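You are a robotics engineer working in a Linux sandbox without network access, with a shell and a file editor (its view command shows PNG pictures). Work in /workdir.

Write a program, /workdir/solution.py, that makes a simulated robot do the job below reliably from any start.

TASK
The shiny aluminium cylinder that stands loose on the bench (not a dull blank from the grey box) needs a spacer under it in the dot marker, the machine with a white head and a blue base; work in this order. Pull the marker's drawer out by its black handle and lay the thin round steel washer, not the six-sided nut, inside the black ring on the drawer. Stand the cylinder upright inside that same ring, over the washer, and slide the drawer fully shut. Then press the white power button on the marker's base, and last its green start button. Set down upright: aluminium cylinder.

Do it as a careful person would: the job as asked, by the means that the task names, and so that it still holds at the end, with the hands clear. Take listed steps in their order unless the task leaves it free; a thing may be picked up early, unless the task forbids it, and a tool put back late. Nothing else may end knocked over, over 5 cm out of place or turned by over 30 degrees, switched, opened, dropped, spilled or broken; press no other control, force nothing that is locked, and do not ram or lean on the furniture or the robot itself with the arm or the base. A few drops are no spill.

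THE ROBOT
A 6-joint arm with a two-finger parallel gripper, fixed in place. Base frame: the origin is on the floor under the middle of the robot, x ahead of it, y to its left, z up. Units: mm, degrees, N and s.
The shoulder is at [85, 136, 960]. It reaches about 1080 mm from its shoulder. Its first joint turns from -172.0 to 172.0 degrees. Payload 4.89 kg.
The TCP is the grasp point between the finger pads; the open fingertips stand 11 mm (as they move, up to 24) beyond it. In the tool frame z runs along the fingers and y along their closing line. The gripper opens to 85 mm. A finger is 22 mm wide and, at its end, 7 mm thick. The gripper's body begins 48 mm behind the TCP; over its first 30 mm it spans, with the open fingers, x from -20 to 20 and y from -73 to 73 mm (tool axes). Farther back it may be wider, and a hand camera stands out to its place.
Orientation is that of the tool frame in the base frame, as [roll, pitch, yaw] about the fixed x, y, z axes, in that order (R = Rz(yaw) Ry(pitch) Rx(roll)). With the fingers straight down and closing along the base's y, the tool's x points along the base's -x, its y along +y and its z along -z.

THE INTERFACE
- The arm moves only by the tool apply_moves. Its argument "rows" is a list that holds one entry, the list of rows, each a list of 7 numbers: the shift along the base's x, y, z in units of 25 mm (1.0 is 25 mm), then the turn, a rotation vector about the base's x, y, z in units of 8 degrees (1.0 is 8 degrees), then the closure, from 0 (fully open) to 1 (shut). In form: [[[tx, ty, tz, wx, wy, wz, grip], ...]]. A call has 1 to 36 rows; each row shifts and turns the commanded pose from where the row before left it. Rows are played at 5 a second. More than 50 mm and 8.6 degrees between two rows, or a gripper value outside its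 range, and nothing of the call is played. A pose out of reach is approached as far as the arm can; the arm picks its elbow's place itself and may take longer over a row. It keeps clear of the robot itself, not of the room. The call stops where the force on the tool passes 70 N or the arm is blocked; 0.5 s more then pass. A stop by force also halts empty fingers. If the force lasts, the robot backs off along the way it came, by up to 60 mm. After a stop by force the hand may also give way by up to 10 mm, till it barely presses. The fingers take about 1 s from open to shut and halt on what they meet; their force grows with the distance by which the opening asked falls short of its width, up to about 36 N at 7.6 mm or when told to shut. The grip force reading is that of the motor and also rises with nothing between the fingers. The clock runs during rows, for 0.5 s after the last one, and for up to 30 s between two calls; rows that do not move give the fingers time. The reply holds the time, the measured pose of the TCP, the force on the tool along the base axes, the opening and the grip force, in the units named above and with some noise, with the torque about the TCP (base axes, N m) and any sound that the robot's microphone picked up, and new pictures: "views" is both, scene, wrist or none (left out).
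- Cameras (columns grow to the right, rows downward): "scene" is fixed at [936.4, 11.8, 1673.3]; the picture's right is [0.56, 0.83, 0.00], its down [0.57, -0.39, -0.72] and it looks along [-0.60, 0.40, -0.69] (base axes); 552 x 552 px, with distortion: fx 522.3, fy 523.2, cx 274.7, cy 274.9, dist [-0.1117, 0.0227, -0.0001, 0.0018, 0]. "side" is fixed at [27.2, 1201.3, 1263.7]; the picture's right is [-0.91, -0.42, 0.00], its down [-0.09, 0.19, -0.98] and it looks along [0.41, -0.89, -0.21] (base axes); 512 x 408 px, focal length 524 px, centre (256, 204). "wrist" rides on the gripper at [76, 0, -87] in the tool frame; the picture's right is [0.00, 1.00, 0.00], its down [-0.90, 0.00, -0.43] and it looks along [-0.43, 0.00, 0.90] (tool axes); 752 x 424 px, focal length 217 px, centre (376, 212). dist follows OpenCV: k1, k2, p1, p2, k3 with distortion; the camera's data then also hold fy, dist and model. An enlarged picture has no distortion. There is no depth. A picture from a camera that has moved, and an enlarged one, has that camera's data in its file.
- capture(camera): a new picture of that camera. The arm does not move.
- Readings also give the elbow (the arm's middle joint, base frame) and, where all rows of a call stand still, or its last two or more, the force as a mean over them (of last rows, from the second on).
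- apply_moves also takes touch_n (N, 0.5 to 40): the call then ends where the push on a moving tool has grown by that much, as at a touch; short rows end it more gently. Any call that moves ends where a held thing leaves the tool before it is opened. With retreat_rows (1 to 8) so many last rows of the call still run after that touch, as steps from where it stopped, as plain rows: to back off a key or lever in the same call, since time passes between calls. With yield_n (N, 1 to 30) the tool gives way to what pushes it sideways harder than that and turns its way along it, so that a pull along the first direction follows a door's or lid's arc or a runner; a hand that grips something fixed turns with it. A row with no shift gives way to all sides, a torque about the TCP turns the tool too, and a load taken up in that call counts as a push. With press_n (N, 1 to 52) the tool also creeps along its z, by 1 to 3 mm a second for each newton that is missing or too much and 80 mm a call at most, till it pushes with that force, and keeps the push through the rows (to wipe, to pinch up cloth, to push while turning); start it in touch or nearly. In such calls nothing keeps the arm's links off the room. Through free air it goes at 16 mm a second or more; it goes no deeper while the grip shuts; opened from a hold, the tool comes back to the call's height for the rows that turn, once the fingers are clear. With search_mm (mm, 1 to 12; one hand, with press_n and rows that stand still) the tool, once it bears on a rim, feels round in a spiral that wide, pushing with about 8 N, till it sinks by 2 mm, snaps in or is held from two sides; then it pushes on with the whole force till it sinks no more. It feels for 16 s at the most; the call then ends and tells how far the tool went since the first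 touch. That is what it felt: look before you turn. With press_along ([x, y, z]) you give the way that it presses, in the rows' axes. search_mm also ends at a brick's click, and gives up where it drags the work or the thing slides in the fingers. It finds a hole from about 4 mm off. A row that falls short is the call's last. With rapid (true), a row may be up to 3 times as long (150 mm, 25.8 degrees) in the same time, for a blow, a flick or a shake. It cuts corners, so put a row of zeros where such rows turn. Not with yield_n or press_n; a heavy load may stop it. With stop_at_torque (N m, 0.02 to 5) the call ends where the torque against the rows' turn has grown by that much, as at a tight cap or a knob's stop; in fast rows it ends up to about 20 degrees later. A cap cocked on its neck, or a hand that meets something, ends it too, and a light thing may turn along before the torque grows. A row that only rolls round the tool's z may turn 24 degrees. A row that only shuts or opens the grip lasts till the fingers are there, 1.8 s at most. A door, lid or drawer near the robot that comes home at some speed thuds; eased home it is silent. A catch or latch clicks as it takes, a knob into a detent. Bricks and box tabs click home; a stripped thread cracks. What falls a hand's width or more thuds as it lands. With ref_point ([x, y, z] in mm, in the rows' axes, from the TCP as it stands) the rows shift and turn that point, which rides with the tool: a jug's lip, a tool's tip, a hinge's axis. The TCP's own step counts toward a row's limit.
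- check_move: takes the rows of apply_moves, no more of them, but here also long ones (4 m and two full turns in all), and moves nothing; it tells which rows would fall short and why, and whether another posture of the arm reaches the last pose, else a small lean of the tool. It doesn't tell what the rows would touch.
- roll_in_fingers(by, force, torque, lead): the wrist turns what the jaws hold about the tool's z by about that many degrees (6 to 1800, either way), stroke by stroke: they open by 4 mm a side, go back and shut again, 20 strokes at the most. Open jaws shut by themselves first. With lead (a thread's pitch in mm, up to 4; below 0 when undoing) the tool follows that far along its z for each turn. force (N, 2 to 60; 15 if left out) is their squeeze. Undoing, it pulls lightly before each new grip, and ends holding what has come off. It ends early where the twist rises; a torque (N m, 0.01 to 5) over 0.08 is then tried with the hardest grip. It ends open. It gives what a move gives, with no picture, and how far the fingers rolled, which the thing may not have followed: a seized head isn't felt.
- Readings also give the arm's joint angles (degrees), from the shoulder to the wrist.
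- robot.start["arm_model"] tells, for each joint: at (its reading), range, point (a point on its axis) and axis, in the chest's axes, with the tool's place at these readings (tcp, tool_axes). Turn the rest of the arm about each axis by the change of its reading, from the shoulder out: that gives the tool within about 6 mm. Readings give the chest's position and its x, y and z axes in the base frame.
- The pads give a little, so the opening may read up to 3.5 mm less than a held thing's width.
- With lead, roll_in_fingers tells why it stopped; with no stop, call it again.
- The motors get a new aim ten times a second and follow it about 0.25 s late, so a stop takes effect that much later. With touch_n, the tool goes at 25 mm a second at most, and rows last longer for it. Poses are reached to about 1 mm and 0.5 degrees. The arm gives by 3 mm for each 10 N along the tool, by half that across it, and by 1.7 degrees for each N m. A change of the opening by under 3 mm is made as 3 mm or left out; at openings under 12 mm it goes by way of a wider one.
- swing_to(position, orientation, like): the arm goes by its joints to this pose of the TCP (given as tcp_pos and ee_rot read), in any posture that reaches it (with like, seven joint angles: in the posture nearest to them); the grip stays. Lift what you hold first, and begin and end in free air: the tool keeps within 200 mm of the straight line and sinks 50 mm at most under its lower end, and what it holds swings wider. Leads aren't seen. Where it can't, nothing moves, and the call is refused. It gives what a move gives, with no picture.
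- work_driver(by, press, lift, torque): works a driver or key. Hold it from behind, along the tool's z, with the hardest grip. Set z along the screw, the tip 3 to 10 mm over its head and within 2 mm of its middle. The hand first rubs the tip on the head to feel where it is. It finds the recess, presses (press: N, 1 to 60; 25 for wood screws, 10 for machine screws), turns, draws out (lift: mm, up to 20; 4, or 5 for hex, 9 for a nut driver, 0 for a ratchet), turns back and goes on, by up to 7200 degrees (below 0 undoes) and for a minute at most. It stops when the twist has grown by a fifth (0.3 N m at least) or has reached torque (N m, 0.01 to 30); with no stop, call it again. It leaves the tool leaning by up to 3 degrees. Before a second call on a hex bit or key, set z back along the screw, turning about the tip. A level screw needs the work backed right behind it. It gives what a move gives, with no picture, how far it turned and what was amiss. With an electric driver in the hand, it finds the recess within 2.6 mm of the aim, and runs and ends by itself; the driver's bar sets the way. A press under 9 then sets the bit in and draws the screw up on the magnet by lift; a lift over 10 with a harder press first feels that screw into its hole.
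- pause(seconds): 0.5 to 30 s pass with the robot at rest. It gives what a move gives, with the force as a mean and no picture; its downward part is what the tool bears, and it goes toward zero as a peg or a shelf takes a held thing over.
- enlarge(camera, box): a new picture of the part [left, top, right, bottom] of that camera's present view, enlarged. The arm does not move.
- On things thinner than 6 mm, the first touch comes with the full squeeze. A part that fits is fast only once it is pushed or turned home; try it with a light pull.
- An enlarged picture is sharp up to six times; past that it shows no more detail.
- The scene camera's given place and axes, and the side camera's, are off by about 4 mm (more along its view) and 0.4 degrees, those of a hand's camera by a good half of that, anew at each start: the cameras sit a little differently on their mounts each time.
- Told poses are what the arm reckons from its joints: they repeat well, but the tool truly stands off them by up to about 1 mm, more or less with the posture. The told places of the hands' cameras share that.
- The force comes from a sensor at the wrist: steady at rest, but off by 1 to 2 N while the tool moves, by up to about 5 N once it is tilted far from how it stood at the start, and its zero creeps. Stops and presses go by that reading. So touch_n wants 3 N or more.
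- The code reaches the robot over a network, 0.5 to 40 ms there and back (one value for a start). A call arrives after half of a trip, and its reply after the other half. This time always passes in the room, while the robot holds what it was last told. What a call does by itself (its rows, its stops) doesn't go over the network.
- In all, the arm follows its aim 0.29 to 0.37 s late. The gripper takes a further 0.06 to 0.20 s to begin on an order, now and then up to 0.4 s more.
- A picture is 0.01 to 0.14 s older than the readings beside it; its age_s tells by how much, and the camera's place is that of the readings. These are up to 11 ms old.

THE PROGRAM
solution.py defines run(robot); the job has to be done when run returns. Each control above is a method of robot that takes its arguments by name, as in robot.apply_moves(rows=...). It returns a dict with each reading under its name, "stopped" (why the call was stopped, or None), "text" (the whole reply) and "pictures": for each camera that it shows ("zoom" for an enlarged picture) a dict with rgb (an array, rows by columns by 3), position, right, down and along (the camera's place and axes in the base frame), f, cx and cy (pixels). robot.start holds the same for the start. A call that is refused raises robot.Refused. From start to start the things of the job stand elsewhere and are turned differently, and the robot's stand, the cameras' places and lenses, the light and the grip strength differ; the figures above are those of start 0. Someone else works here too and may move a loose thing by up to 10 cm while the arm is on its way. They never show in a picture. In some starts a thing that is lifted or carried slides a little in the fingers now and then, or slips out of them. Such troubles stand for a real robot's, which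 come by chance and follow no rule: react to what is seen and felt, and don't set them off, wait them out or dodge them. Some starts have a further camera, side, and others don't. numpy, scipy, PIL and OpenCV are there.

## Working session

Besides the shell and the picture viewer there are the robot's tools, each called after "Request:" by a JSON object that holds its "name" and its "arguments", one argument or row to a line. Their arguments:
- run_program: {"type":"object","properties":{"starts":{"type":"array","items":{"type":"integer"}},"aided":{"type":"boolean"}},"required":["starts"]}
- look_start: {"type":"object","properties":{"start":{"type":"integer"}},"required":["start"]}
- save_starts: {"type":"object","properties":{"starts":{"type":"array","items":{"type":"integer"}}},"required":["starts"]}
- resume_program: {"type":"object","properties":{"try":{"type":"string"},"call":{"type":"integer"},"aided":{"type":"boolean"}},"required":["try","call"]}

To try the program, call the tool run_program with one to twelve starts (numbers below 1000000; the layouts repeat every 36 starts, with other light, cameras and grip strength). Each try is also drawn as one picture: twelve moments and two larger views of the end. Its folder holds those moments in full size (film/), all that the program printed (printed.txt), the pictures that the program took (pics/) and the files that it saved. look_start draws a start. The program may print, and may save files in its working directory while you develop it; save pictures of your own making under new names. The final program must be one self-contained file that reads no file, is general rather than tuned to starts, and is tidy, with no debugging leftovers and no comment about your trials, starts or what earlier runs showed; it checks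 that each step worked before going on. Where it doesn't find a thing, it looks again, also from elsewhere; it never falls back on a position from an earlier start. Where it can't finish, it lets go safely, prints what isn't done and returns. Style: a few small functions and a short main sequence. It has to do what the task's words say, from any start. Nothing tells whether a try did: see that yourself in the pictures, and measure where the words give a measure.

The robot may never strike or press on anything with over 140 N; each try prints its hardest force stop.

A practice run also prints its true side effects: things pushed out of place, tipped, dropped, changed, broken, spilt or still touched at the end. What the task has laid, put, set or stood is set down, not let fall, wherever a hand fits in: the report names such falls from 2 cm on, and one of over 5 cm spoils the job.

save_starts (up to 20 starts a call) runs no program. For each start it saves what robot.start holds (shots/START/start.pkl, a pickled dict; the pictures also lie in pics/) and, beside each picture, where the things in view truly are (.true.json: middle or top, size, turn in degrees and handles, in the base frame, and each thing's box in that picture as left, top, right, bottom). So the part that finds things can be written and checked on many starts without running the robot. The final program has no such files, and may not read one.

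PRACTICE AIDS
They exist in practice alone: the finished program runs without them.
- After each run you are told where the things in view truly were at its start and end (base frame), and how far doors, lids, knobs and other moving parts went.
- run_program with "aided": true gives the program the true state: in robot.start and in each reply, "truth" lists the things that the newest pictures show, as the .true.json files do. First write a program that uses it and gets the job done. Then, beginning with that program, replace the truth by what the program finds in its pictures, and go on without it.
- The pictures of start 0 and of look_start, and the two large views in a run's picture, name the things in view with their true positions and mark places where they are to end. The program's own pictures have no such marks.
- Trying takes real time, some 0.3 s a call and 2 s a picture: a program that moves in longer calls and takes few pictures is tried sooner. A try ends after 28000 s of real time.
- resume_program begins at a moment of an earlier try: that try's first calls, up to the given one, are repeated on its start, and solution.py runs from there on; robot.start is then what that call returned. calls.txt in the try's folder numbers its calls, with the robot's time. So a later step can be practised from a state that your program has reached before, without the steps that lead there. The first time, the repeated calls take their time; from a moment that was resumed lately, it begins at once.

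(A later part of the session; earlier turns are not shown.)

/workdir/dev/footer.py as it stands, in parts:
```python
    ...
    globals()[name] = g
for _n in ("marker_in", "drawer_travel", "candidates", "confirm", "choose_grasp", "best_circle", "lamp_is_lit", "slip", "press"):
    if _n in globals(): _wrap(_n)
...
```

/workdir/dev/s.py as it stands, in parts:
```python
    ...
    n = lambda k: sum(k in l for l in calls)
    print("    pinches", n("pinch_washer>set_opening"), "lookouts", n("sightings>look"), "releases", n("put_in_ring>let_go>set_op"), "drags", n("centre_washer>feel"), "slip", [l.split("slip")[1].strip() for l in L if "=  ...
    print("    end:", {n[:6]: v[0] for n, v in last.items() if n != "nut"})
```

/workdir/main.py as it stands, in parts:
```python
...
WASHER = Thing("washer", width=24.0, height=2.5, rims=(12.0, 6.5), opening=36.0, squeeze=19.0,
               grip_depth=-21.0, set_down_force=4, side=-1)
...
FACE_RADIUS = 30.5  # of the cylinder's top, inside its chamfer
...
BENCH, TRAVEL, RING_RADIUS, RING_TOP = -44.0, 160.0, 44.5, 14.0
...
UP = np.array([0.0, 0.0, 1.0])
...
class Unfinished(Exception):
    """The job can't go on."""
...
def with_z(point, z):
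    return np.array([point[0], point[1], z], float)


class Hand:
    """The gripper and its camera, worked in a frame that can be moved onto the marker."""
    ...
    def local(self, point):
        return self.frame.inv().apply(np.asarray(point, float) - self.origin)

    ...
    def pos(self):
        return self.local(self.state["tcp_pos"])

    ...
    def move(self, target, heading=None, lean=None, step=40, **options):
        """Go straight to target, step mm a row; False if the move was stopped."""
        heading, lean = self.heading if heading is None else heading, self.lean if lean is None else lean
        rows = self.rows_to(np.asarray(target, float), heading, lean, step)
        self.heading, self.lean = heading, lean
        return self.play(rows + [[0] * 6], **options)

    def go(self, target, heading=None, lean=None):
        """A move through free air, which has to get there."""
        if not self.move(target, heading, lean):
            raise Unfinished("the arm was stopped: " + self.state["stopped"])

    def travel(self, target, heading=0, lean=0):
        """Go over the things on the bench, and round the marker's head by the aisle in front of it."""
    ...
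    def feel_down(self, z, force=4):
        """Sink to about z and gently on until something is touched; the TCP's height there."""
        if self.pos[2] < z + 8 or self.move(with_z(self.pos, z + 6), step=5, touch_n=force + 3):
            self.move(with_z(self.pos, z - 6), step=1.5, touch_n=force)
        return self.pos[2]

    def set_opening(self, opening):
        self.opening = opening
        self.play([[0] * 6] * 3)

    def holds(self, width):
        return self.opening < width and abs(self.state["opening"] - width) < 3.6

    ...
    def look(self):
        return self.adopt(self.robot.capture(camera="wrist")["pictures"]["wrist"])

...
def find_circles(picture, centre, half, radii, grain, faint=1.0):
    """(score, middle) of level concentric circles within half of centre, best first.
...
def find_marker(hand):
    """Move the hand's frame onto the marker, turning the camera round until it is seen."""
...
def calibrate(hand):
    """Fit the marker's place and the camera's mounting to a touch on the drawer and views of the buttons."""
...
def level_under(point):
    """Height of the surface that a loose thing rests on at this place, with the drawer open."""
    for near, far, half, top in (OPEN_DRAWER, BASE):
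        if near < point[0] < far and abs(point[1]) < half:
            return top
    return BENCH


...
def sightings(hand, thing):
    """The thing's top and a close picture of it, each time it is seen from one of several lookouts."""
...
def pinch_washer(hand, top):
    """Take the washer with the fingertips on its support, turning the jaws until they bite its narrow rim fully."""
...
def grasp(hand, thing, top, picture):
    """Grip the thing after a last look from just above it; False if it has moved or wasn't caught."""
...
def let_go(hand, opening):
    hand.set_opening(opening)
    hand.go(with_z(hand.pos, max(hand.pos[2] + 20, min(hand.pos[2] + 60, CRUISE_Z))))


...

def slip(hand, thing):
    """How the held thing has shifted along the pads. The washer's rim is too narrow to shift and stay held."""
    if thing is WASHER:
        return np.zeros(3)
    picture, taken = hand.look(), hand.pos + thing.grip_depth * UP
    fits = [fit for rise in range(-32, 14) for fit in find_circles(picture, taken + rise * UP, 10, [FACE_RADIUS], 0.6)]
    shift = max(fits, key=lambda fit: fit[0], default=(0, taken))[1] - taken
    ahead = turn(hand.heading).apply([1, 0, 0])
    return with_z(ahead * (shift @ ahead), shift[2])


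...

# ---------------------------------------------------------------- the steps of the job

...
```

```bash
cd /workdir && cp main.py dev/main_v3.py && python - <<'EOF'
s=open('main.py').read()
a=s.index("def slip(hand, thing):"); b=s.index("# ---------------------------------------------------------------- the steps of the job")
s=s[:a]+'''def has_slid(hand, thing):
    """Whether the held thing has slid down the pads. The washer's rim is too narrow to slide and stay held."""
    if thing is WASHER:
        return False
    picture, taken = hand.look(), hand.pos + thing.grip_depth * UP
    fits = [fit for rise in range(-32, 14) for fit in find_circles(picture, taken + rise * UP, 10, [FACE_RADIUS], 0.6)]
    return max(fits, key=lambda fit: fit[0], default=(0, taken))[1][2] < taken[2] - 4


def put_in_ring(hand, thing):
    """Fetch the thing and set it down in the ring, or, if it slides in the fingers, where it then is."""
    if not any(grasp(hand, thing, *sighting) for sighting in sightings(hand, thing)):
        raise Unfinished(f"the {thing.name} could not be found and picked up")
    *way, over_ring = route_to_ring(hand.pos)
    if all(hand.move(place, step=30) and hand.holds(thing.width) and not has_slid(hand, thing) for place in way):
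        hand.move(over_ring, step=30)
        hand.move(over_ring)
    if hand.holds(thing.width):
        hand.feel_down(level_under(hand.pos) + thing.height - thing.grip_depth + 1, thing.set_down_force)
    let_go(hand, thing.opening)


'''+s[b:]
open('main.py','w').write(s)
EOF
sed -i 's/"slip", "press"/"has_slid", "press"/' dev/footer.py
python - <<'EOF'
s=open('/workdir/dev/s.py').read()
a=s.index('"slip", [l.split'); b=s.index(', end="")')
s=s[:a]+'"slid", sum("= has_slid True" in l for l in L)'+s[b:]
open('/workdir/dev/s.py','w').write(s)
EOF
cat > dev/exp_off.py <<'EOF'

# experiment: lay the washer off-centre the first time
_route = route_to_ring
_n_off = [0]
def route_to_ring(start):
    r = _route(start)
    if _n_off[0] == 0:
        rng = np.random.default_rng(int(abs(start[0] * 100)))
        a = rng.uniform(0, 2 * np.pi)
        r[-1] += np.array([np.cos(a) * 20, np.sin(a) * 8, 0])
    _n_off[0] += 1
    return r
EOF
cat main.py dev/exp_off.py dev/footer.py > solution.py
```

```text
(no output)
```

Request:
{"name": "run_program", "arguments": {
  "starts": [0,6,14,19],
  "aided": true
}}

```text
start 0: the program ran to its end; ended at 190 s after 161 calls; force stops 0; side effects: none; picture: runs/015_start0/film.png
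truly, at the start (base frame, mm): marker drawer middle [566.0, 594.0, 939.0], slid to 0.0 (shut 0.0, open 160.0); washer middle [593.0, 309.0, 901.0], turned 61.0 degrees; marker nest top [601.0, 629.0, 944.0], turned 45.0 degrees; turned aluminium part middle [243.0, 621.0, 934.0], turned 131.0 degrees; marker power button middle [435.0, 619.0, 935.0], slid to -0.0 (shut 0.0, open 4.0); marker start button middle [591.0, 463.0, 935.0], slid to -0.0 (shut 0.0, open 4.0); bench scale tare button middle [735.0, 148.0, 919.0], slid to -0.0 (shut 0.0, open 2.0)
truly, at the end (base frame, mm): marker drawer middle [458.0, 486.0, 939.0], slid to 151.9 (shut 0.0, open 160.0); washer middle [485.0, 513.0, 945.0], turned 60.0 degrees; marker nest top [494.0, 522.0, 944.0], turned 45.0 degrees; turned aluminium part middle [494.0, 523.0, 988.0], turned 138.0 degrees; marker power button middle [435.0, 619.0, 935.0], slid to -0.0 (shut 0.0, open 4.0); marker start button middle [591.0, 463.0, 935.0], slid to -0.0 (shut 0.0, open 4.0); nut middle [628.0, 345.0, 904.0], turned 45.0 degrees; marking stylus middle [601.0, 629.0, 1052.0], slid to -0.0 (shut 0.0, open 24.0); bench scale middle [757.0, 247.0, 909.0], turned -45.0 degrees; bench scale tare button middle [735.0, 148.0, 919.0], slid to -0.0 (shut 0.0, open 2.0); raw aluminium blank middle [926.0, 466.0, 938.0], turned 169.0 degrees
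truly, parts that move: marker drawer slides from 0 (shut) to 160 (open) mm: 0 at the start, 0 to 160 on the way, 151.9 at the end; marker power button slides from 0 (shut) to 4 (open) mm: -0 at the start, -0 to -0 on the way, -0 at the end; marker start button slides from 0 (shut) to 4 (open) mm: -0 at the start, -0 to -0 on the way, -0 at the end; bench scale tare button slides from 0 (shut) to 2 (open) mm: -0 at the start, -0 to -0 on the way, -0 at the end; marking stylus slides from 0 (shut) to 24 (open) mm: -0 at the start, -0 to -0 on the way, -0 at the end; left side bench drawer slides from 0 (shut) to 425 (open) mm: 0 at the start, 0 to 0 on the way, 0 at the end
Stopped because the cylinder could not be found and picked up. Not done: stand the cylinder on it; shut the drawer; press the power button; press the start button

start 6: the program ran to its end; ended at 179 s after 122 calls; force stops 0; side effects: none; picture: runs/015_start6/film.png
truly, at the start (base frame, mm): marker drawer middle [601.0, 629.0, 939.0], slid to 0.0 (shut 0.0, open 160.0); washer middle [627.0, 291.0, 901.0], turned 3.0 degrees; marker nest top [637.0, 665.0, 944.0], turned 45.0 degrees; turned aluminium part middle [388.0, 551.0, 934.0], turned -134.0 degrees; marker power button middle [470.0, 654.0, 935.0], slid to -0.0 (shut 0.0, open 4.0); marker start button middle [626.0, 498.0, 935.0], slid to -0.0 (shut 0.0, open 4.0)
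truly, at the end (base frame, mm): marker drawer middle [601.0, 629.0, 939.0], slid to 0.0 (shut 0.0, open 160.0); washer middle [638.0, 665.0, 945.0], turned 2.0 degrees; marker nest top [637.0, 665.0, 944.0], turned 45.0 degrees; turned aluminium part middle [637.0, 664.0, 981.0], turned -134.0 degrees; marker power button middle [470.0, 654.0, 935.0], slid to -0.0 (shut 0.0, open 4.0); marker start button middle [626.0, 498.0, 935.0], slid to -0.0 (shut 0.0, open 4.0); nut middle [758.0, 475.0, 904.0], turned 45.0 degrees; bench scale middle [792.0, 283.0, 909.0], turned -45.0 degrees; raw aluminium blank middle [961.0, 501.0, 938.0], turned 169.0 degrees; bench scale tare button middle [770.0, 183.0, 919.0], slid to -0.0 (shut 0.0, open 2.0); raw aluminium blank middle [1028.0, 434.0, 938.0], turned 107.0 degrees
truly, parts that move: marker drawer slides from 0 (shut) to 160 (open) mm: 0 at the start, 0 to 160 on the way, 0 at the end; marker power button slides from 0 (shut) to 4 (open) mm: -0 at the start, -0 to -0 on the way, -0 at the end; marker start button slides from 0 (shut) to 4 (open) mm: -0 at the start, -0 to -0 on the way, -0 at the end; bench scale tare button slides from 0 (shut) to 2 (open) mm: -0 at the start, -0 to -0 on the way, -0 at the end
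Done.

start 14: the program ran to its end; ended at 256 s after 221 calls; force stops 0; side effects: washer was dropped, not set down; washer was let fall 7 cm into its place; picture: runs/015_start14/film.png
truly, at the start (base frame, mm): marker drawer middle [601.0, 629.0, 939.0], slid to 0.0 (shut 0.0, open 160.0); washer middle [588.0, 438.0, 901.0], turned 82.0 degrees; marker nest top [637.0, 665.0, 944.0], turned 45.0 degrees; turned aluminium part middle [484.0, 781.0, 934.0], turned 48.0 degrees; marker power button middle [470.0, 654.0, 935.0], slid to -0.0 (shut 0.0, open 4.0); marker start button middle [626.0, 498.0, 935.0], slid to -0.0 (shut 0.0, open 4.0)
truly, at the end (base frame, mm): marker drawer middle [492.0, 520.0, 939.0], slid to 154.5 (shut 0.0, open 160.0); washer middle [555.0, 487.0, 901.0], turned -101.0 degrees; marker nest top [527.0, 555.0, 944.0], turned 45.0 degrees; turned aluminium part middle [484.0, 781.0, 934.0], turned 48.0 degrees; marker power button middle [470.0, 654.0, 935.0], slid to -0.0 (shut 0.0, open 4.0); marker start button middle [626.0, 498.0, 935.0], slid to -0.0 (shut 0.0, open 4.0); marking stylus middle [637.0, 665.0, 1052.0], slid to -0.0 (shut 0.0, open 24.0); nut middle [757.0, 474.0, 904.0], turned 45.0 degrees
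truly, parts that move: marker drawer slides from 0 (shut) to 160 (open) mm: 0 at the start, 0 to 160 on the way, 154.5 at the end; marker power button slides from 0 (shut) to 4 (open) mm: -0 at the start, -0 to -0 on the way, -0 at the end; marker start button slides from 0 (shut) to 4 (open) mm: -0 at the start, -0 to -0 on the way, -0 at the end; marking stylus slides from 0 (shut) to 24 (open) mm: -0 at the start, -0 to -0 on the way, -0 at the end; left side bench drawer slides from 0 (shut) to 425 (open) mm: 0 at the start, 0 to 0 on the way, 0 at the end; bench scale tare button slides from 0 (shut) to 2 (open) mm: -0 at the start, -0 to -0 on the way, -0 at the end
Stopped because the washer could not be found and picked up. Not done: lay the washer in the ring; stand the cylinder on it; shut the drawer; press the power button; press the start button

start 19: the program ran to its end; ended at 201 s after 144 calls; force stops 0; side effects: none; picture: runs/015_start19/film.png
truly, at the start (base frame, mm): marker drawer middle [636.0, 594.0, 939.0], slid to 0.0 (shut 0.0, open 160.0); washer middle [659.0, 192.0, 901.0], turned -55.0 degrees; marker nest top [672.0, 629.0, 944.0], turned 45.0 degrees; turned aluminium part middle [343.0, 602.0, 934.0], turned 41.0 degrees; marker power button middle [506.0, 619.0, 935.0], slid to -0.0 (shut 0.0, open 4.0); marker start button middle [661.0, 463.0, 935.0], slid to -0.0 (shut 0.0, open 4.0)
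truly, at the end (base frame, mm): marker drawer middle [636.0, 594.0, 939.0], slid to 0.0 (shut 0.0, open 160.0); washer middle [674.0, 629.0, 945.0], turned -55.0 degrees; marker nest top [672.0, 629.0, 944.0], turned 45.0 degrees; turned aluminium part middle [672.0, 631.0, 981.0], turned 42.0 degrees; marker power button middle [506.0, 619.0, 935.0], slid to -0.0 (shut 0.0, open 4.0); marker start button middle [661.0, 463.0, 935.0], slid to -0.0 (shut 0.0, open 4.0); marking stylus middle [672.0, 629.0, 1052.0], slid to -0.0 (shut 0.0, open 24.0); nut middle [709.0, 423.0, 904.0], turned 45.0 degrees; bench scale middle [827.0, 247.0, 909.0], turned -45.0 degrees; left side bench drawer middle [723.0, 375.0, 777.0], slid to 0.0 (shut 0.0, open 425.0); raw aluminium blank middle [996.0, 466.0, 938.0], turned 169.0 degrees; bench scale tare button middle [805.0, 148.0, 919.0], slid to -0.0 (shut 0.0, open 2.0); raw aluminium blank middle [1061.0, 531.0, 938.0], turned -160.0 degrees; raw aluminium blank middle [1063.0, 399.0, 938.0], turned 107.0 degrees
truly, parts that move: marker drawer slides from 0 (shut) to 160 (open) mm: 0 at the start, 0 to 160 on the way, 0 at the end; marker power button slides from 0 (shut) to 4 (open) mm: -0 at the start, -0 to -0 on the way, -0 at the end; marker start button slides from 0 (shut) to 4 (open) mm: -0 at the start, -0 to -0 on the way, -0 at the end; marking stylus slides from 0 (shut) to 24 (open) mm: -0 at the start, -0 to 15.5 on the way, -0 at the end; left side bench drawer slides from 0 (shut) to 425 (open) mm: 0 at the start, 0 to 0 on the way, 0 at the end; bench scale tare button slides from 0 (shut) to 2 (open) mm: -0 at the start, -0 to -0 on the way, -0 at the end
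Done.
```

```bash
cd /workdir && python dev/s.py runs/015* | cut -c1-230; for s in 0 19; do echo; grep -n -A3 "centre_washer" runs/015_start$s/log.txt | cut -c1-200 | head -40; done
```

```text
== runs/015_start0 161 calls Stopped because the cylinder could not be found and picked up. Not done: stand the cylinder on it; shut the drawer; press the power button; press the start button cpu 6.090963314 mount [ 0.5 -0.1  1.8 
    60 lay_washer>centre_washer t93 [-157.1    0.1   25.8] | washer [-165.6, 0.2, 0.9] tilt 0 rel [-8.6, 0.1, -24.9]
    75 stand_cylinder>put_in_ring>grasp t103 [-298.9  245.9   84. ] | turned [-300.9, 190.2, -10.1] tilt 0 rel [-2.0, -55.7, -94.1]
    111 stand_cylinder>put_in_ring>let_go>set_opening t138 [-160.1   -0.1   62.4] | turned [-152.2, -0.5, 35.9] tilt 4 rel [7.9, -0.4, -26.5]
    127 stand_cylinder>put_in_ring t154 [-148.1   -1.4   73.3] | turned [-152.2, -0.5, 60.9] tilt 4 rel [-4.1, 0.8, -12.4]
    129 stand_cylinder>put_in_ring t155 [-160.    -0.2   72.7] | turned [-164.2, 0.2, 59.9] tilt 5 rel [-4.2, 0.3, -12.8]
    131 stand_cylinder>put_in_ring>feel_down t158 [-159.9   -0.2   60.3] | turned [-163.5, 0.9, 47.9] tilt 4 rel [-3.6, 1.1, -12.4]
    132 stand_cylinder>put_in_ring>feel_down t159 [-159.3   -0.2   60.3] | turned [-162.8, 0.2, 47.9] tilt 5 rel [-3.5, 0.4, -12.4]
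    133 stand_cylinder>put_in_ring>let_go>set_opening t161 [-160.2   -0.4   60.3] | turned [-150.8, 0.9, 43.9] tilt 22 rel [9.5, 1.3, -16.4]
    pinches 1 lookouts 22 releases 3 drags 2 slid 0    end: {'washer': [-164.2, 0.2, 0.9], 'turned': [-150.8, 0.9, 43.9]}
== runs/015_start14 221 calls Stopped because the washer could not be found and picked up. Not done: lay the washer in the ring; stand the cylinder on it; shut the drawer; press the power button; press the start button cpu 4.31627
    52 lay_washer>put_in_ring t78 [-178.2  -35.4   47.9] h-10 l0 F [-0.1, -0.1, 0.4] op 17.6  stopped in row 4: the held thing left the tool; the commanded pose is now the measured one
    52 lay_washer>put_in_ring t78 [-178.2  -35.4   47.9] | washer [-182.2, -67.8, -43.2] tilt 0 rel [-4.0, -32.4, -91.1]
    pinches 3 lookouts 32 releases 1 drags 0 slid 0    end: {'washer': [-182.2, -67.8, -43.2], 'turned': [-26.0, 196.8, 0.3]}
== runs/015_start19 144 calls Done. cpu 2.50789375 mount [ 1.6  2.6 -1.6 -0.1 -0.1  0.1]
    63 lay_washer>centre_washer t96 [-161.7    0.8   26.1] | washer [-158.6, -1.9, -0.2] tilt 0 rel [3.1, -2.7, -26.3]
    100 stand_cylinder>put_in_ring t132 [-252.8  212.9   26.6] | turned [-252.7, 213.7, 10.8] tilt 1 rel [0.1, 0.8, -15.8]
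    pinches 3 lookouts 6 releases 3 drags 2 slid 1    end: {'washer': [1.2, -1.9, -0.2], 'turned': [1.2, 0.9, 35.8]}
== runs/015_start6 122 calls Done. cpu 1.828241766 mount [1.4 2.  0.1 0.  0.  0.1]
    60 lay_washer>centre_washer t91 [-163.4   -0.9   25.9] | washer [-157.9, 0.8, -0.5] tilt 0 rel [5.5, 1.7, -26.4]
    pinches 1 lookouts 4 releases 2 drags 2 slid 0    end: {'washer': [1.9, 0.3, -0.5], 'turned': [0.5, 0.3, 35.5]}

93:57 lay_washer>centre_washer t87 [-175.2   -1.    50. ] h0 l0 F [-0.2, 0.0, 0.4] op 0.0  
94:58 lay_washer>centre_washer>feel_down t89 [-174.9   -1.3   32.6] h0 l0 F [-0.8, 1.1, 0.0] op 0.0  
95:59 lay_washer>centre_washer>feel_down t91 [-175.    -1.1   26.2] h0 l0 F [0.3, 0.5, 0.9] op 0.0  stopped in row 7: touch
96:60 lay_washer>centre_washer t93 [-157.1    0.1   25.8] h0 l0 F [-0.8, 0.0, 3.3] op 0.0  
97-      TRUE marker drawer [-203.8    0.1   -5.1] tilt None 153.5 rel [-46.7   0.  -30.9]
98-      TRUE washer [-165.6    0.2    0.9] tilt 0  rel [ -8.6   0.1 -24.9]
99:61 lay_washer>centre_washer t95 [-157.    -0.1   64.6] h0 l0 F [-0.2, 0.4, 0.2] op 0.0  
100-62 lay_washer>washer_in_ring>travel t96 [-157.     0.2   80.5] h0 l0 F [-0.2, 0.4, 0.7] op 68.0  
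101-63 lay_washer>washer_in_ring>travel t97 [-159.9   -0.    94.2] h0 l0 F [-0.4, -0.3, 0.4] op 85.0  
102-64 lay_washer>washer_in_ring>look capture

100:60 lay_washer>centre_washer t90 [-149.4   -4.5   50.1] h0 l0 F [-0.3, 0.8, -0.1] op 0.0  
101:61 lay_washer>centre_washer>feel_down t92 [-149.4   -4.8   31.8] h0 l0 F [-0.3, 0.7, 0.0] op 0.0  
102:62 lay_washer>centre_washer>feel_down t94 [-149.5   -4.8   26.2] h0 l0 F [0.1, 0.7, 0.8] op 0.0  stopped in row 8: touch
103:63 lay_washer>centre_washer t96 [-161.7    0.8   26.1] h0 l0 F [1.5, 0.7, 4.5] op 0.0  
104-      TRUE marker drawer [-210.2    0.2   -6.2] tilt None 160.0 rel [-48.5  -0.6 -32.3]
105-      TRUE washer [-158.6   -1.9   -0.2] tilt 0  rel [  3.1  -2.7 -26.3]
106:64 lay_washer>centre_washer t98 [-162.3    0.9   63.7] h0 l0 F [-0.2, 0.7, -0.5] op 0.0  
107-65 lay_washer>washer_in_ring>travel t99 [-162.2    0.9   80.3] h0 l0 F [-0.4, 0.5, -0.3] op 60.0  
108-66 lay_washer>washer_in_ring>travel t100 [-160.1   -0.    94.5] h0 l0 F [-0.2, 0.9, -0.3] op 85.1  
109-67 lay_washer>washer_in_ring>look capture
```

```bash
cd /workdir && sed -n '/^3[7-9] /,/^12[0-2] /p' runs/015_start14/log.txt | grep -v "reaches\|TRUE nut" | cut -c1-190 | sed 's/lay_washer>//; s/put_in_ring>/p>/' | head -130
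```

```text
   = choose_grasp (-15, 0) 
38 p>grasp t59 [-234.3 -126.3   60.5] h-15 l0 F [0.1, -0.1, 0.2] op 36.0  
39 p>grasp t60 [-194.2 -126.4   50.1] h-15 l0 F [-0.5, 0.3, 0.9] op 36.0  
40 p>grasp>look capture
   = best_circle [-194.1 -126.9  -41.5] score 0.91
41 p>grasp t61 [-194.2 -127.6   50.4] h-15 l0 F [-0.1, 0.1, 0.4] op 36.0  
42 p>grasp>pinch_washer>feel_down t65 [-194.  -127.6  -15.5] h-15 l0 F [0.0, 0.1, 0.3] op 36.0  
43 p>grasp>pinch_washer>feel_down t67 [-194.  -127.4  -21.5] h-15 l0 F [0.3, 0.4, 0.8] op 36.0  stopped in row 7: touch
44 p>grasp>pinch_washer>set_opening t69 [-194.  -127.7  -20.2] h-15 l0 F [-0.1, 0.5, 3.0] op 23.6  
      TRUE washer [-194.7 -127.2  -43.2] tilt 0  rel [ -0.8   0.5 -23. ]
45 p>grasp>pinch_washer>set_opening t70 [-194.1 -127.9  -20.8] h-15 l0 F [0.0, -0.8, 2.0] op 29.6  
46 p>grasp>pinch_washer t71 [-193.9 -126.5  -20.8] h-10 l0 F [-0.1, -0.3, 2.6] op 30.0  
47 p>grasp>pinch_washer>set_opening t73 [-194.  -127.3  -20.2] h-10 l0 F [-0.1, 0.1, 3.0] op 23.2  
      TRUE washer [-194.  -126.5  -43.2] tilt 0  rel [ -0.1   0.8 -23. ]
48 put_in_ring t74 [-194.  -127.1    0.5] h-10 l0 F [-0.1, 0.2, 0.5] op 23.2  
      TRUE washer [-194.  -126.5  -22.2] tilt 1  rel [ -0.    0.6 -22.8]
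   = has_slid False 
49 put_in_ring t75 [-215.2 -127.6    2. ] h-10 l0 F [-0.4, 0.3, 0.1] op 23.2  
      TRUE washer [-215.2 -128.   -20.2] tilt 0  rel [ -0.1  -0.4 -22.2]
   = has_slid False 
50 put_in_ring t76 [-215.2 -102.1    1.6] h-10 l0 F [0.3, 0.3, 0.2] op 23.2  
      TRUE washer [-216.  -101.8  -20.2] tilt 0  rel [ -0.8   0.3 -21.9]
   = has_slid False 
51 put_in_ring t77 [-215.2 -101.4   47.5] h-10 l0 F [0.0, 0.0, -0.1] op 23.2  
      TRUE washer [-215.3 -101.1   24.8] tilt 0  rel [ -0.1   0.3 -22.7]
   = has_slid False 
52 put_in_ring t78 [-178.2  -35.4   47.9] h-10 l0 F [-0.1, -0.1, 0.4] op 17.6  stopped in row 4: the held thing left the tool; the commanded pose is now the measured one
      TRUE washer [-182.2  -67.8  -43.2] tilt 0  rel [ -4.  -32.4 -91.1]
53 put_in_ring t80 [-154.8    7.8   48. ] h-10 l0 F [-0.1, -0.2, 0.0] op 17.6  
54 p>let_go>set_opening t82 [-154.8    7.5   48.8] h-10 l0 F [-0.1, -0.1, 0.1] op 35.6  
55 p>let_go t84 [-154.6    7.6  107.2] h-10 l0 F [0.1, 0.0, 0.4] op 35.6  
56 washer_in_ring>travel t86 [-160.    -0.1   95. ] h0 l0 F [-0.1, 0.4, 0.2] op 85.2  
57 washer_in_ring>look capture
58 washer_in_ring>zoom enlarge
   = best_circle [-159.5   -0.2   14. ] score 0.96
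   = best_circle None score 0.22
59 p>sightings>travel t88 [-229.7 -170.   170.7] h0 l0 F [-0.2, 0.2, -0.1] op 85.2  
60 p>sightings>look capture
   = candidates [array([-183.1,  -68.3,  -41.5]), array([ -44.8, -220.7,  -41.5]), array([ -72.3, -135. ,  -16.5])] 
62 p>sightings>travel t90 [-223.4  -67.8   89.2] h0 l0 F [0.3, 0.0, 0.6] op 85.2  
63 p>sightings>look capture
   = best_circle [-182.5  -68.6  -41.5] score 0.75
   = confirm [-182.5  -68.6  -41.5] 
   = choose_grasp (0, 0) 
65 p>grasp t91 [-223.3  -67.9   60.5] h0 l0 F [0.0, 0.1, 0.8] op 36.0  
66 p>grasp t92 [-183.1  -68.7   50.2] h0 l0 F [-0.3, 0.0, 0.2] op 36.0  
67 p>grasp>look capture
   = best_circle [-182.6  -68.7  -41.5] score 0.82
68 p>grasp t94 [-182.3  -68.9   49.9] h0 l0 F [-0.1, -0.3, 0.4] op 36.0  
69 p>grasp>pinch_washer>feel_down t96 [-181.6  -68.9   30.4] h0 l0 F [-0.1, 0.3, 0.6] op 36.0  stopped in row 7: touch
70 p>grasp>let_go>set_opening t97 [-181.7  -68.9   30.5] h0 l0 F [-0.2, 0.6, 0.6] op 36.0  
71 p>grasp>let_go t98 [-182.   -68.9   90.3] h0 l0 F [-0.3, -0.2, -0.4] op 36.0  
73 p>sightings>travel t100 [-230.2 -220.6  109.5] h0 l0 F [-0.3, -0.1, 0.3] op 36.0  
74 p>sightings>travel t102 [ -84.7 -220.5   89.8] h0 l0 F [-0.4, -0.2, 0.1] op 36.0  
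75 p>sightings>look capture
   = best_circle None score 0.61
   = confirm None 
76 p>sightings>travel t103 [-230.  -221.1  199.8] h0 l0 F [-0.2, 0.7, 0.3] op 85.2  
77 p>sightings>travel t105 [-150.2 -259.8  200. ] h0 l0 F [-0.2, 0.1, 0.0] op 85.2  
78 p>sightings>look capture
   = candidates [array([-183.3,  -68.2,  -41.5]), array([ -43.7, -218.9,  -41.5]), array([ -75.5, -131.3,  -16.5])] 
80 p>sightings>travel t107 [-223.5  -67.3   90.3] h0 l0 F [0.2, 0.1, 0.2] op 85.2  
81 p>sightings>look capture
   = best_circle [-182.5  -68.4  -41.5] score 0.74
   = confirm [-182.5  -68.4  -41.5] 
   = choose_grasp (0, 0) 
83 p>grasp t109 [-223.5  -67.3   60.9] h0 l0 F [0.1, 0.3, 0.6] op 36.0  
84 p>grasp t110 [-182.5  -68.2   49.8] h0 l0 F [0.0, -0.2, 0.4] op 36.0  
85 p>grasp>look capture
   = best_circle [-182.8  -68.8  -41.5] score 0.83
86 p>grasp t111 [-182.3  -69.3   49.6] h0 l0 F [0.2, 0.1, 0.4] op 36.0  
87 p>grasp>pinch_washer>feel_down t113 [-181.8  -69.6   30. ] h0 l0 F [-0.1, 0.2, 0.5] op 36.0  stopped in row 7: touch
      TRUE marker drawer [-207.8    0.    -5.2] tilt None 159.0 rel [-26.   69.6 -35.3]
88 p>grasp>let_go>set_opening t114 [-181.9  -69.5   30.1] h0 l0 F [0.5, -0.1, 0.3] op 36.0  
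89 p>grasp>let_go t116 [-182.7  -69.4   90.5] h0 l0 F [0.6, -0.2, -0.4] op 36.0  
91 p>sightings>travel t117 [-229.7 -218.5  109.5] h0 l0 F [-0.4, 0.6, -0.1] op 36.0  
92 p>sightings>travel t119 [ -83.2 -219.3   90.2] h0 l0 F [-0.1, -0.1, 0.2] op 36.0  
93 p>sightings>look capture
   = best_circle None score 0.61
   = confirm None 
94 p>sightings>travel t121 [-231.  -218.9  250. ] h0 l0 F [0.4, 0.1, 0.1] op 85.2  
95 p>sightings>travel t123 [-230.    -0.1  249.7] h0 l0 F [0.3, -0.1, 0.1] op 85.2  
96 p>sightings>look capture
   = candidates [array([ -45.6, -222.8,  -41.5]), array([ -57.2, -148.8,  -41.5]), array([-183.2,  -69.2,  -41.5])] 
98 p>sightings>travel t126 [-230.  -223.3  109.5] h0 l0 F [-0.2, 0.3, 0.4] op 85.2  
99 p>sightings>travel t127 [ -86.1 -222.8   89.8] h0 l0 F [-0.1, 0.0, 0.0] op 85.2  
100 p>sightings>look capture
   = best_circle None score 0.66
   = confirm None 
102 p>sightings>travel t129 [-229.9 -222.1  110.5] h0 l0 F [0.0, 0.5, 0.1] op 85.2  
103 p>sightings>travel t130 [-229.4 -148.7  110.2] h0 l0 F [0.0, -0.2, 0.3] op 85.2  
104 p>sightings>travel t132 [ -97.9 -148.9   89.3] h0 l0 F [0.1, -0.2, -0.1] op 85.2  
105 p>sightings>look capture
   = best_circle None score 0.46
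   = confirm None 
106 p>sightings>travel t134 [-230.  -148.7  150.8] h0 l0 F [-0.1, 0.2, 0.1] op 85.2  
107 p>sightings>travel t135 [-329.4 -120.5  150.2] h0 l0 F [0.1, 0.4, 0.2] op 85.2  
108 p>sightings>look capture
   = candidates [array([-182.9,  -68.2,  -41.5]), array([ -42.8, -221.9,  -41.5]), array([ -68.6, -136.1,  -16.5])] 
110 p>sightings>travel t137 [-223.1  -68.    90. ] h0 l0 F [-0.4, 0.0, 0.4] op 85.2  
111 p>sightings>look capture
   = best_circle [-182.6  -68.7  -41.5] score 0.77
   = confirm [-182.6  -68.7  -41.5] 
   = choose_grasp (0, 0) 
113 p>grasp t139 [-223.1  -68.4   59.9] h0 l0 F [0.1, 0.2, 0.8] op 36.4  
114 p>grasp t140 [-182.7  -68.5   50. ] h0 l0 F [0.1, -0.1, 0.6] op 36.4  
115 p>grasp>look capture
   = best_circle [-182.8  -68.4  -41.5] score 0.83
116 p>grasp t141 [-182.7  -68.5   50. ] h0 l0 F [0.0, 0.2, 0.1] op 36.4  
117 p>grasp>pinch_washer>feel_down t143 [-182.2  -68.8   30.5] h0 l0 F [-0.2, 0.2, 0.3] op 36.4  stopped in row 7: touch
118 p>grasp>let_go>set_opening t144 [-182.3  -68.8   30.5] h0 l0 F [-0.1, 0.5, 0.2] op 36.4  
119 p>grasp>let_go t146 [-183.6  -68.5   90.2] h0 l0 F [0.0, 0.2, 0.2] op 36.4  
```

```bash
cd /workdir && cat dev/exp_grip.py; ls runs/013_start1; tail -5 runs/013_start1/printed.txt
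```

```text
import numpy as np
from scipy.spatial.transform import Rotation as R
PLAN = [(want, name, close, touch, dx) for rep in range(2) for want in (0, 3, -3, 6, -6, 9, -9, 14) for name, close, touch, dx in (("full", 0, 4, 0), ("low", 19, 4, 0), ("fullpress", 0, 18, 0), ("fulloff", 0, 4, 5))]
def run(robot):
    log = open("log.txt", "w")
    st = [robot.start]
    op = [36.0]
    yaw0 = st[0]["ee_rot"][2]; yaw = [yaw0]
    def play(rows, **k):
        st[0] = robot.apply_moves(rows=[[[float(v) for v in [*r, 1 - op[0] / 85]] for r in rows]], **k); return st[0]
    def pos(): return np.array(st[0]["tcp_pos"], float)
    def move(t, step=20, **k):
        w = (R.from_euler("xyz", [180, 0, yaw[0]], degrees=True) * R.from_euler("xyz", st[0]["ee_rot"], degrees=True).inv()).as_rotvec(degrees=True)
        d = np.array(t) - pos(); n = int(max(np.linalg.norm(d) / step, np.linalg.norm(w) / 8) + 1)
        return play([[*d / n / 25, *w / 8 / n]] * n + [[0] * 6], **k)
    def true(): return [t for t in st[0]["truth"] if t["name"] == "washer"][0]
    def washer(): return np.array(true()["centre"], float)
    def rel(): return (true()["yaw"] - st[0]["ee_rot"][2]) % 30 - 15
    play([[0] * 6], views="wrist")
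    home = washer()
    for want, name, close, touch, dx in PLAN:
        w = washer(); op[0] = 36
        yaw[0] = yaw0 + ((true()["yaw"] - 15 - want - yaw0) + 15) % 30 - 15
        w = w + dx * R.from_euler("z", yaw[0], degrees=True).apply([1, 0, 0])
        move([w[0], w[1], 900 + 22.6 + 8])
        move([w[0], w[1], 900 + 22.6 - 8], step=1.5, touch_n=touch)
        y0 = rel(); rot = st[0]["ee_rot"]
        op[0] = close
        r = play([[0] * 6] * 3)
        p2 = pos()
        out = [name, "yaw %3.0f>%3.0f" % (y0, rel()), "op", r["opening"], "gf %.0f" % r["grip_force"], "Fz", r["force"][2], "rot %.1f %.1f" % (rot[0] % 360 - 180, rot[1]), "POP" if r["opening"] < 22.5 else ""]
        p2[:2] = home[:2]
        for d in ([0, 0, 20], [-60, 20, 20], [-60, 20, 60], [0, 0, 20]):
            if st[0]["opening"] < 22.5: break
            r = move(p2 + d)
            out += ["|", "DROP" if r["stopped"] else ""]
        print(*out, file=log, flush=True)
        if st[0]["opening"] > 22.5: move([*p2[:2], 925.5])
        op[0] = 36; play([[0] * 6] * 3)
        move([*pos()[:2], 935])
calls.txt
film
film.png
pics
printed.txt
solution.py
1.4000000000000021 [ -0.2   0.9 -14.9] 0 64.8
```

View /workdir/runs/015_start14/pics/063_wrist.png

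```text
The path /workdir/runs/015_start14/pics/063_wrist.png does not exist. Please provide a valid path.
```

```bash
cd /workdir && cat > dev/exp_carry.py <<'EOF'

def run(robot):
    log = open("log.txt", "w")
    hand = Hand(robot)
    find_marker(hand); calibrate(hand)
    hand.opening = 85
    hand.travel(np.array([-250, -170, 170.]))
    def true():
        hand.state = robot.apply_moves(rows=[[[0, 0, 0, 0, 0, 0, 1 - hand.opening / 85]]], views="wrist") if not any(t["name"] == "washer" for t in hand.state.get("truth") or []) else hand.state
        t = [t for t in hand.state["truth"] if t["name"] == "washer"]
        return (hand.local(t[0]["centre"]), t[0]["yaw"]) if t else (None, None)
    hand.state = robot.apply_moves(rows=[[[0] * 7]], views="wrist")
    home = np.array([-270, -160, 0.])
    rng = np.random.default_rng(1)
    for rep in range(24):
        w, yaw = true()
        if w is None or w[0] > -200 and abs(w[1]) < 190: 
            if rep: print("lost", w, file=log); break
        hand.opening = 36
        top = with_z(w, BENCH + 2.5) + [*rng.normal(0, 0.4, 2), 0]
        hand.go(with_z(top, max(hand.pos[2], 5)), float(rng.choice([-15, -10, -5, 0, 5, 10])))
        pinch_washer(hand, top)
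        if not hand.holds(24):
            print("miss", file=log, flush=True); let_go(hand, 36); continue
        w, yaw = true()
        out = ["op", hand.state["opening"], "gf %.0f" % hand.state["grip_force"], "rel %.0f" % ((yaw - hand.state["ee_rot"][2]) % 30 - 15)]
        step = (30, 12)[rep % 2]; out += ["step", step]
        p = hand.pos; t0 = hand.state["t"]; res = "ok"
        for i, place in enumerate([p + [0, 0, 12], with_z(home, p[2] + 12) + [-50, 0, 0], with_z(home, p[2] + 12) + [0, -40, 0], with_z(home, p[2] + 56) + [0, -40, 0], with_z(home, p[2] + 56) + [-20, 50, 0], with_z(home, p[2] + 12)]):
            if not hand.move(place, step=step) or not hand.holds(24):
                res = "DROP seg %d %s" % (i, (hand.state["stopped"] or "")[:17]); break
        print(*out, "t %.1f" % (hand.state["t"] - t0), res, file=log, flush=True)
        if res == "ok": hand.feel_down(p[2])
        hand.set_opening(36); hand.go(with_z(hand.pos, max(5, hand.pos[2])))
EOF
cat main.py dev/exp_carry.py > solution.py
```

```text
(no output)
```

Request:
{"name": "run_program", "arguments": {
  "starts": [1,14,12,3,5,19],
  "aided": true
}}

```text
start 1: the program ran to its end; ended at 611 s after 361 calls; force stops 0; side effects: none; picture: runs/016_start1/film.png
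truly, at the start (base frame, mm): marker drawer middle [601.0, 629.0, 939.0], slid to 0.0 (shut 0.0, open 160.0); washer middle [597.0, 280.0, 901.0], turned 25.0 degrees; marker nest top [636.0, 665.0, 944.0], turned 45.0 degrees; turned aluminium part middle [328.0, 621.0, 934.0], turned 140.0 degrees; marker power button middle [470.0, 654.0, 935.0], slid to -0.0 (shut 0.0, open 4.0); marker start button middle [626.0, 499.0, 935.0], slid to -0.0 (shut 0.0, open 4.0)
truly, at the end (base frame, mm): marker drawer middle [601.0, 629.0, 939.0], slid to 0.0 (shut 0.0, open 160.0); washer middle [560.0, 358.0, 901.0], turned 10.0 degrees; marker nest top [636.0, 665.0, 944.0], turned 45.0 degrees; turned aluminium part middle [328.0, 621.0, 934.0], turned 140.0 degrees; marker power button middle [470.0, 654.0, 935.0], slid to -0.0 (shut 0.0, open 4.0); marker start button middle [626.0, 499.0, 935.0], slid to -0.0 (shut 0.0, open 4.0); nut middle [738.0, 393.0, 904.0], turned 45.0 degrees; bench scale middle [792.0, 283.0, 909.0], turned -45.0 degrees; bench scale tare button middle [770.0, 183.0, 919.0], slid to -0.0 (shut 0.0, open 2.0); marking stylus middle [636.0, 665.0, 1052.0], slid to -0.0 (shut 0.0, open 24.0); raw aluminium blank middle [961.0, 501.0, 938.0], turned 169.0 degrees
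truly, parts that move: marker drawer slides from 0 (shut) to 160 (open) mm: 0 at the start, 0 to 0 on the way, 0 at the end; marker power button slides from 0 (shut) to 4 (open) mm: -0 at the start, -0 to -0 on the way, -0 at the end; marker start button slides from 0 (shut) to 4 (open) mm: -0 at the start, -0 to -0 on the way, -0 at the end; marking stylus slides from 0 (shut) to 24 (open) mm: -0 at the start, -0 to -0 on the way, -0 at the end; bench scale tare button slides from 0 (shut) to 2 (open) mm: -0 at the start, -0 to -0 on the way, -0 at the end

start 14: the program ran to its end; ended at 724 s after 457 calls; force stops 0; side effects: washer was let fall 4 cm into its place; picture: runs/016_start14/film.png
truly, at the start (base frame, mm): marker drawer middle [601.0, 629.0, 939.0], slid to 0.0 (shut 0.0, open 160.0); washer middle [588.0, 438.0, 901.0], turned 82.0 degrees; marker nest top [637.0, 665.0, 944.0], turned 45.0 degrees; turned aluminium part middle [484.0, 781.0, 934.0], turned 48.0 degrees; marker power button middle [470.0, 654.0, 935.0], slid to -0.0 (shut 0.0, open 4.0); marker start button middle [626.0, 498.0, 935.0], slid to -0.0 (shut 0.0, open 4.0)
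truly, at the end (base frame, mm): 
truly, parts that move: marker drawer slides from 0 (shut) to 160 (open) mm: 0 at the start, 0 to 0 on the way, 0 at the end; marker power button slides from 0 (shut) to 4 (open) mm: -0 at the start, -0 to -0 on the way, -0 at the end; marker start button slides from 0 (shut) to 4 (open) mm: -0 at the start, -0 to -0 on the way, -0 at the end; marking stylus slides from 0 (shut) to 24 (open) mm: -0 at the start, -0 to -0 on the way, -0 at the end; left side bench drawer slides from 0 (shut) to 425 (open) mm: 0 at the start, 0 to 0 on the way, 0 at the end; bench scale tare button slides from 0 (shut) to 2 (open) mm: -0 at the start, -0 to -0 on the way, -0 at the end

start 12: the program ran to its end; ended at 724 s after 454 calls; force stops 0; side effects: none; picture: runs/016_start12/film.png
truly, at the start (base frame, mm): marker drawer middle [601.0, 629.0, 939.0], slid to 0.0 (shut 0.0, open 160.0); washer middle [610.0, 313.0, 901.0], turned -173.0 degrees; marker nest top [637.0, 665.0, 944.0], turned 45.0 degrees; turned aluminium part middle [305.0, 685.0, 934.0], turned 45.0 degrees; marker power button middle [470.0, 654.0, 935.0], slid to -0.0 (shut 0.0, open 4.0); marker start button middle [626.0, 498.0, 935.0], slid to -0.0 (shut 0.0, open 4.0)
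truly, at the end (base frame, mm): marker drawer middle [601.0, 629.0, 939.0], slid to 0.0 (shut 0.0, open 160.0); washer middle [557.0, 360.0, 901.0], turned -114.0 degrees; marker nest top [637.0, 665.0, 944.0], turned 45.0 degrees; turned aluminium part middle [305.0, 685.0, 934.0], turned 45.0 degrees; marker power button middle [470.0, 654.0, 935.0], slid to -0.0 (shut 0.0, open 4.0); marker start button middle [626.0, 498.0, 935.0], slid to -0.0 (shut 0.0, open 4.0); nut middle [673.0, 459.0, 904.0], turned 45.0 degrees; left side bench drawer middle [688.0, 411.0, 777.0], slid to 0.0 (shut 0.0, open 425.0); bench scale middle [792.0, 283.0, 909.0], turned -45.0 degrees; bench scale tare button middle [770.0, 183.0, 919.0], slid to -0.0 (shut 0.0, open 2.0); marking stylus middle [637.0, 665.0, 1052.0], slid to -0.0 (shut 0.0, open 24.0); raw aluminium blank middle [961.0, 501.0, 938.0], turned 169.0 degrees
truly, parts that move: marker drawer slides from 0 (shut) to 160 (open) mm: 0 at the start, 0 to 0 on the way, 0 at the end; marker power button slides from 0 (shut) to 4 (open) mm: -0 at the start, -0 to -0 on the way, -0 at the end; marker start button slides from 0 (shut) to 4 (open) mm: -0 at the start, -0 to -0 on the way, -0 at the end; marking stylus slides from 0 (shut) to 24 (open) mm: -0 at the start, -0 to -0 on the way, -0 at the end; left side bench drawer slides from 0 (shut) to 425 (open) mm: 0 at the start, 0 to 0 on the way, 0 at the end; bench scale tare button slides from 0 (shut) to 2 (open) mm: -0 at the start, -0 to -0 on the way, -0 at the end

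start 3: the program ran to its end; ended at 538 s after 320 calls; force stops 0; side effects: none; picture: runs/016_start3/film.png
truly, at the start (base frame, mm): marker drawer middle [636.0, 594.0, 939.0], slid to 0.0 (shut 0.0, open 160.0); washer middle [645.0, 233.0, 901.0], turned 89.0 degrees; marker nest top [672.0, 629.0, 944.0], turned 45.0 degrees; turned aluminium part middle [411.0, 558.0, 934.0], turned 41.0 degrees; marker power button middle [506.0, 619.0, 935.0], slid to -0.0 (shut 0.0, open 4.0); marker start button middle [661.0, 463.0, 935.0], slid to -0.0 (shut 0.0, open 4.0)
truly, at the end (base frame, mm): marker drawer middle [636.0, 594.0, 939.0], slid to 0.0 (shut 0.0, open 160.0); washer middle [592.0, 328.0, 901.0], turned 88.0 degrees; marker nest top [672.0, 629.0, 944.0], turned 45.0 degrees; turned aluminium part middle [411.0, 558.0, 934.0], turned 41.0 degrees; marker power button middle [506.0, 619.0, 935.0], slid to -0.0 (shut 0.0, open 4.0); marker start button middle [661.0, 463.0, 935.0], slid to -0.0 (shut 0.0, open 4.0); nut middle [714.0, 418.0, 904.0], turned 45.0 degrees; left side bench drawer middle [723.0, 375.0, 777.0], slid to 0.0 (shut 0.0, open 425.0); bench scale middle [827.0, 247.0, 909.0], turned -45.0 degrees; bench scale tare button middle [805.0, 148.0, 919.0], slid to -0.0 (shut 0.0, open 2.0); raw aluminium blank middle [996.0, 466.0, 938.0], turned 169.0 degrees
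truly, parts that move: marker drawer slides from 0 (shut) to 160 (open) mm: 0 at the start, 0 to 0 on the way, 0 at the end; marker power button slides from 0 (shut) to 4 (open) mm: -0 at the start, -0 to -0 on the way, -0 at the end; marker start button slides from 0 (shut) to 4 (open) mm: -0 at the start, -0 to -0 on the way, -0 at the end; left side bench drawer slides from 0 (shut) to 425 (open) mm: 0 at the start, 0 to 0 on the way, 0 at the end; bench scale tare button slides from 0 (shut) to 2 (open) mm: -0 at the start, -0 to -0 on the way, -0 at the end

start 5: the program ran to its end; ended at 794 s after 502 calls; force stops 0; side effects: none; picture: runs/016_start5/film.png
truly, at the start (base frame, mm): marker drawer middle [530.0, 629.0, 939.0], slid to 0.0 (shut 0.0, open 160.0); washer middle [575.0, 365.0, 901.0], turned 169.0 degrees; marker nest top [566.0, 665.0, 944.0], turned 45.0 degrees; turned aluminium part middle [260.0, 624.0, 934.0], turned -140.0 degrees; marker power button middle [400.0, 654.0, 935.0], slid to -0.0 (shut 0.0, open 4.0); marker start button middle [555.0, 498.0, 935.0], slid to -0.0 (shut 0.0, open 4.0); bench scale tare button middle [699.0, 183.0, 919.0], slid to -0.0 (shut 0.0, open 2.0)
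truly, at the end (base frame, mm): marker drawer middle [530.0, 629.0, 939.0], slid to 0.0 (shut 0.0, open 160.0); washer middle [488.0, 360.0, 901.0], turned 163.0 degrees; marker nest top [566.0, 665.0, 944.0], turned 45.0 degrees; turned aluminium part middle [260.0, 624.0, 934.0], turned -140.0 degrees; marker power button middle [400.0, 654.0, 935.0], slid to -0.0 (shut 0.0, open 4.0); marker start button middle [555.0, 498.0, 935.0], slid to -0.0 (shut 0.0, open 4.0); left side bench drawer middle [617.0, 411.0, 777.0], slid to 0.0 (shut 0.0, open 425.0); bench scale middle [721.0, 283.0, 909.0], turned -45.0 degrees; nut middle [701.0, 488.0, 904.0], turned 45.0 degrees; raw aluminium blank middle [890.0, 501.0, 938.0], turned 169.0 degrees
truly, parts that move: marker drawer slides from 0 (shut) to 160 (open) mm: 0 at the start, 0 to 0 on the way, 0 at the end; marker power button slides from 0 (shut) to 4 (open) mm: -0 at the start, -0 to -0 on the way, -0 at the end; marker start button slides from 0 (shut) to 4 (open) mm: -0 at the start, -0 to -0 on the way, -0 at the end; bench scale tare button slides from 0 (shut) to 2 (open) mm: -0 at the start, -0 to -0 on the way, -0 at the end; left side bench drawer slides from 0 (shut) to 425 (open) mm: 0 at the start, 0 to 0 on the way, 0 at the end

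start 19: the program ran to its end; ended at 676 s after 419 calls; force stops 0; side effects: washer was let fall 4 cm into its place; picture: runs/016_start19/film.png
truly, at the start (base frame, mm): marker drawer middle [636.0, 594.0, 939.0], slid to 0.0 (shut 0.0, open 160.0); washer middle [659.0, 192.0, 901.0], turned -55.0 degrees; marker nest top [672.0, 629.0, 944.0], turned 45.0 degrees; turned aluminium part middle [343.0, 602.0, 934.0], turned 41.0 degrees; marker power button middle [506.0, 619.0, 935.0], slid to -0.0 (shut 0.0, open 4.0); marker start button middle [661.0, 463.0, 935.0], slid to -0.0 (shut 0.0, open 4.0)
truly, at the end (base frame, mm): marker drawer middle [636.0, 594.0, 939.0], slid to 0.0 (shut 0.0, open 160.0); washer middle [594.0, 327.0, 901.0], turned 14.0 degrees; marker nest top [672.0, 629.0, 944.0], turned 45.0 degrees; turned aluminium part middle [343.0, 602.0, 934.0], turned 41.0 degrees; marker power button middle [506.0, 619.0, 935.0], slid to -0.0 (shut 0.0, open 4.0); marker start button middle [661.0, 463.0, 935.0], slid to -0.0 (shut 0.0, open 4.0); nut middle [709.0, 423.0, 904.0], turned 45.0 degrees; left side bench drawer middle [723.0, 375.0, 777.0], slid to 0.0 (shut 0.0, open 425.0); bench scale middle [827.0, 247.0, 909.0], turned -45.0 degrees; bench scale tare button middle [805.0, 148.0, 919.0], slid to -0.0 (shut 0.0, open 2.0); marking stylus middle [672.0, 629.0, 1052.0], slid to -0.0 (shut 0.0, open 24.0); raw aluminium blank middle [996.0, 466.0, 938.0], turned 169.0 degrees
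truly, parts that move: marker drawer slides from 0 (shut) to 160 (open) mm: 0 at the start, 0 to 0 on the way, 0 at the end; marker power button slides from 0 (shut) to 4 (open) mm: -0 at the start, -0 to -0 on the way, -0 at the end; marker start button slides from 0 (shut) to 4 (open) mm: -0 at the start, -0 to -0 on the way, -0 at the end; marking stylus slides from 0 (shut) to 24 (open) mm: -0 at the start, -0 to -0 on the way, -0 at the end; left side bench drawer slides from 0 (shut) to 425 (open) mm: 0 at the start, 0 to 0 on the way, 0 at the end; bench scale tare button slides from 0 (shut) to 2 (open) mm: -0 at the start, -0 to -0 on the way, -0 at the end
```

```bash
cd /workdir && for d in runs/016*; do echo "== $d ok: $(grep -c ' ok' $d/log.txt) miss: $(grep -c miss $d/log.txt) ops: $(grep ' ok' $d/log.txt | awk '{print $2}' | sort | uniq -c | tr -s ' \n' ' ')"; grep -n "DROP\|lost" $d/log.txt; done; head -3 runs/016_start1/log.txt
```

```text
== runs/016_start1 ok: 12 miss: 11 ops:  12 23.1 
21:op 23.1 gf 21 rel -1 step 30 t 1.0 DROP seg 0 stopped in row 2:
== runs/016_start12 ok: 17 miss: 5 ops:  17 23.0 
14:op 23.0 gf 17 rel -1 step 12 t 4.6 DROP seg 2 stopped in row 5:
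23:op 23.0 gf 18 rel -0 step 30 t 1.3 DROP seg 0 stopped in row 2:
== runs/016_start14 ok: 14 miss: 2 ops:  14 23.2 
5:op 23.2 gf 17 rel 1 step 30 t 2.0 DROP seg 1 stopped in row 3:
7:op 23.2 gf 17 rel -1 step 30 t 8.3 DROP seg 5 stopped in row 4:
13:op 23.2 gf 17 rel 0 step 30 t 7.8 DROP seg 5 stopped in row 3:
14:op 23.2 gf 18 rel -0 step 12 t 6.4 DROP seg 3 stopped in row 4:
15:op 23.2 gf 17 rel 0 step 30 t 5.1 DROP seg 3 stopped in row 3:
17:op 23.2 gf 17 rel -1 step 30 t 6.4 DROP seg 4 stopped in row 4:
21:op 23.2 gf 18 rel 2 step 30 t 6.4 DROP seg 4 stopped in row 5:
24:lost None
== runs/016_start19 ok: 17 miss: 5 ops:  17 23.2 
2:op 23.2 gf 16 rel 0 step 12 t 2.6 DROP seg 1 stopped in row 5:
12:op 23.2 gf 18 rel -1 step 12 t 8.9 DROP seg 4 stopped in row 9:
== runs/016_start3 ok: 13 miss: 11 ops:  13 23.2 
== runs/016_start5 ok: 23 miss: 1 ops:  23 23.2 
op 23.1 gf 21 rel -1 step 30 t 8.7 ok
miss
miss
```

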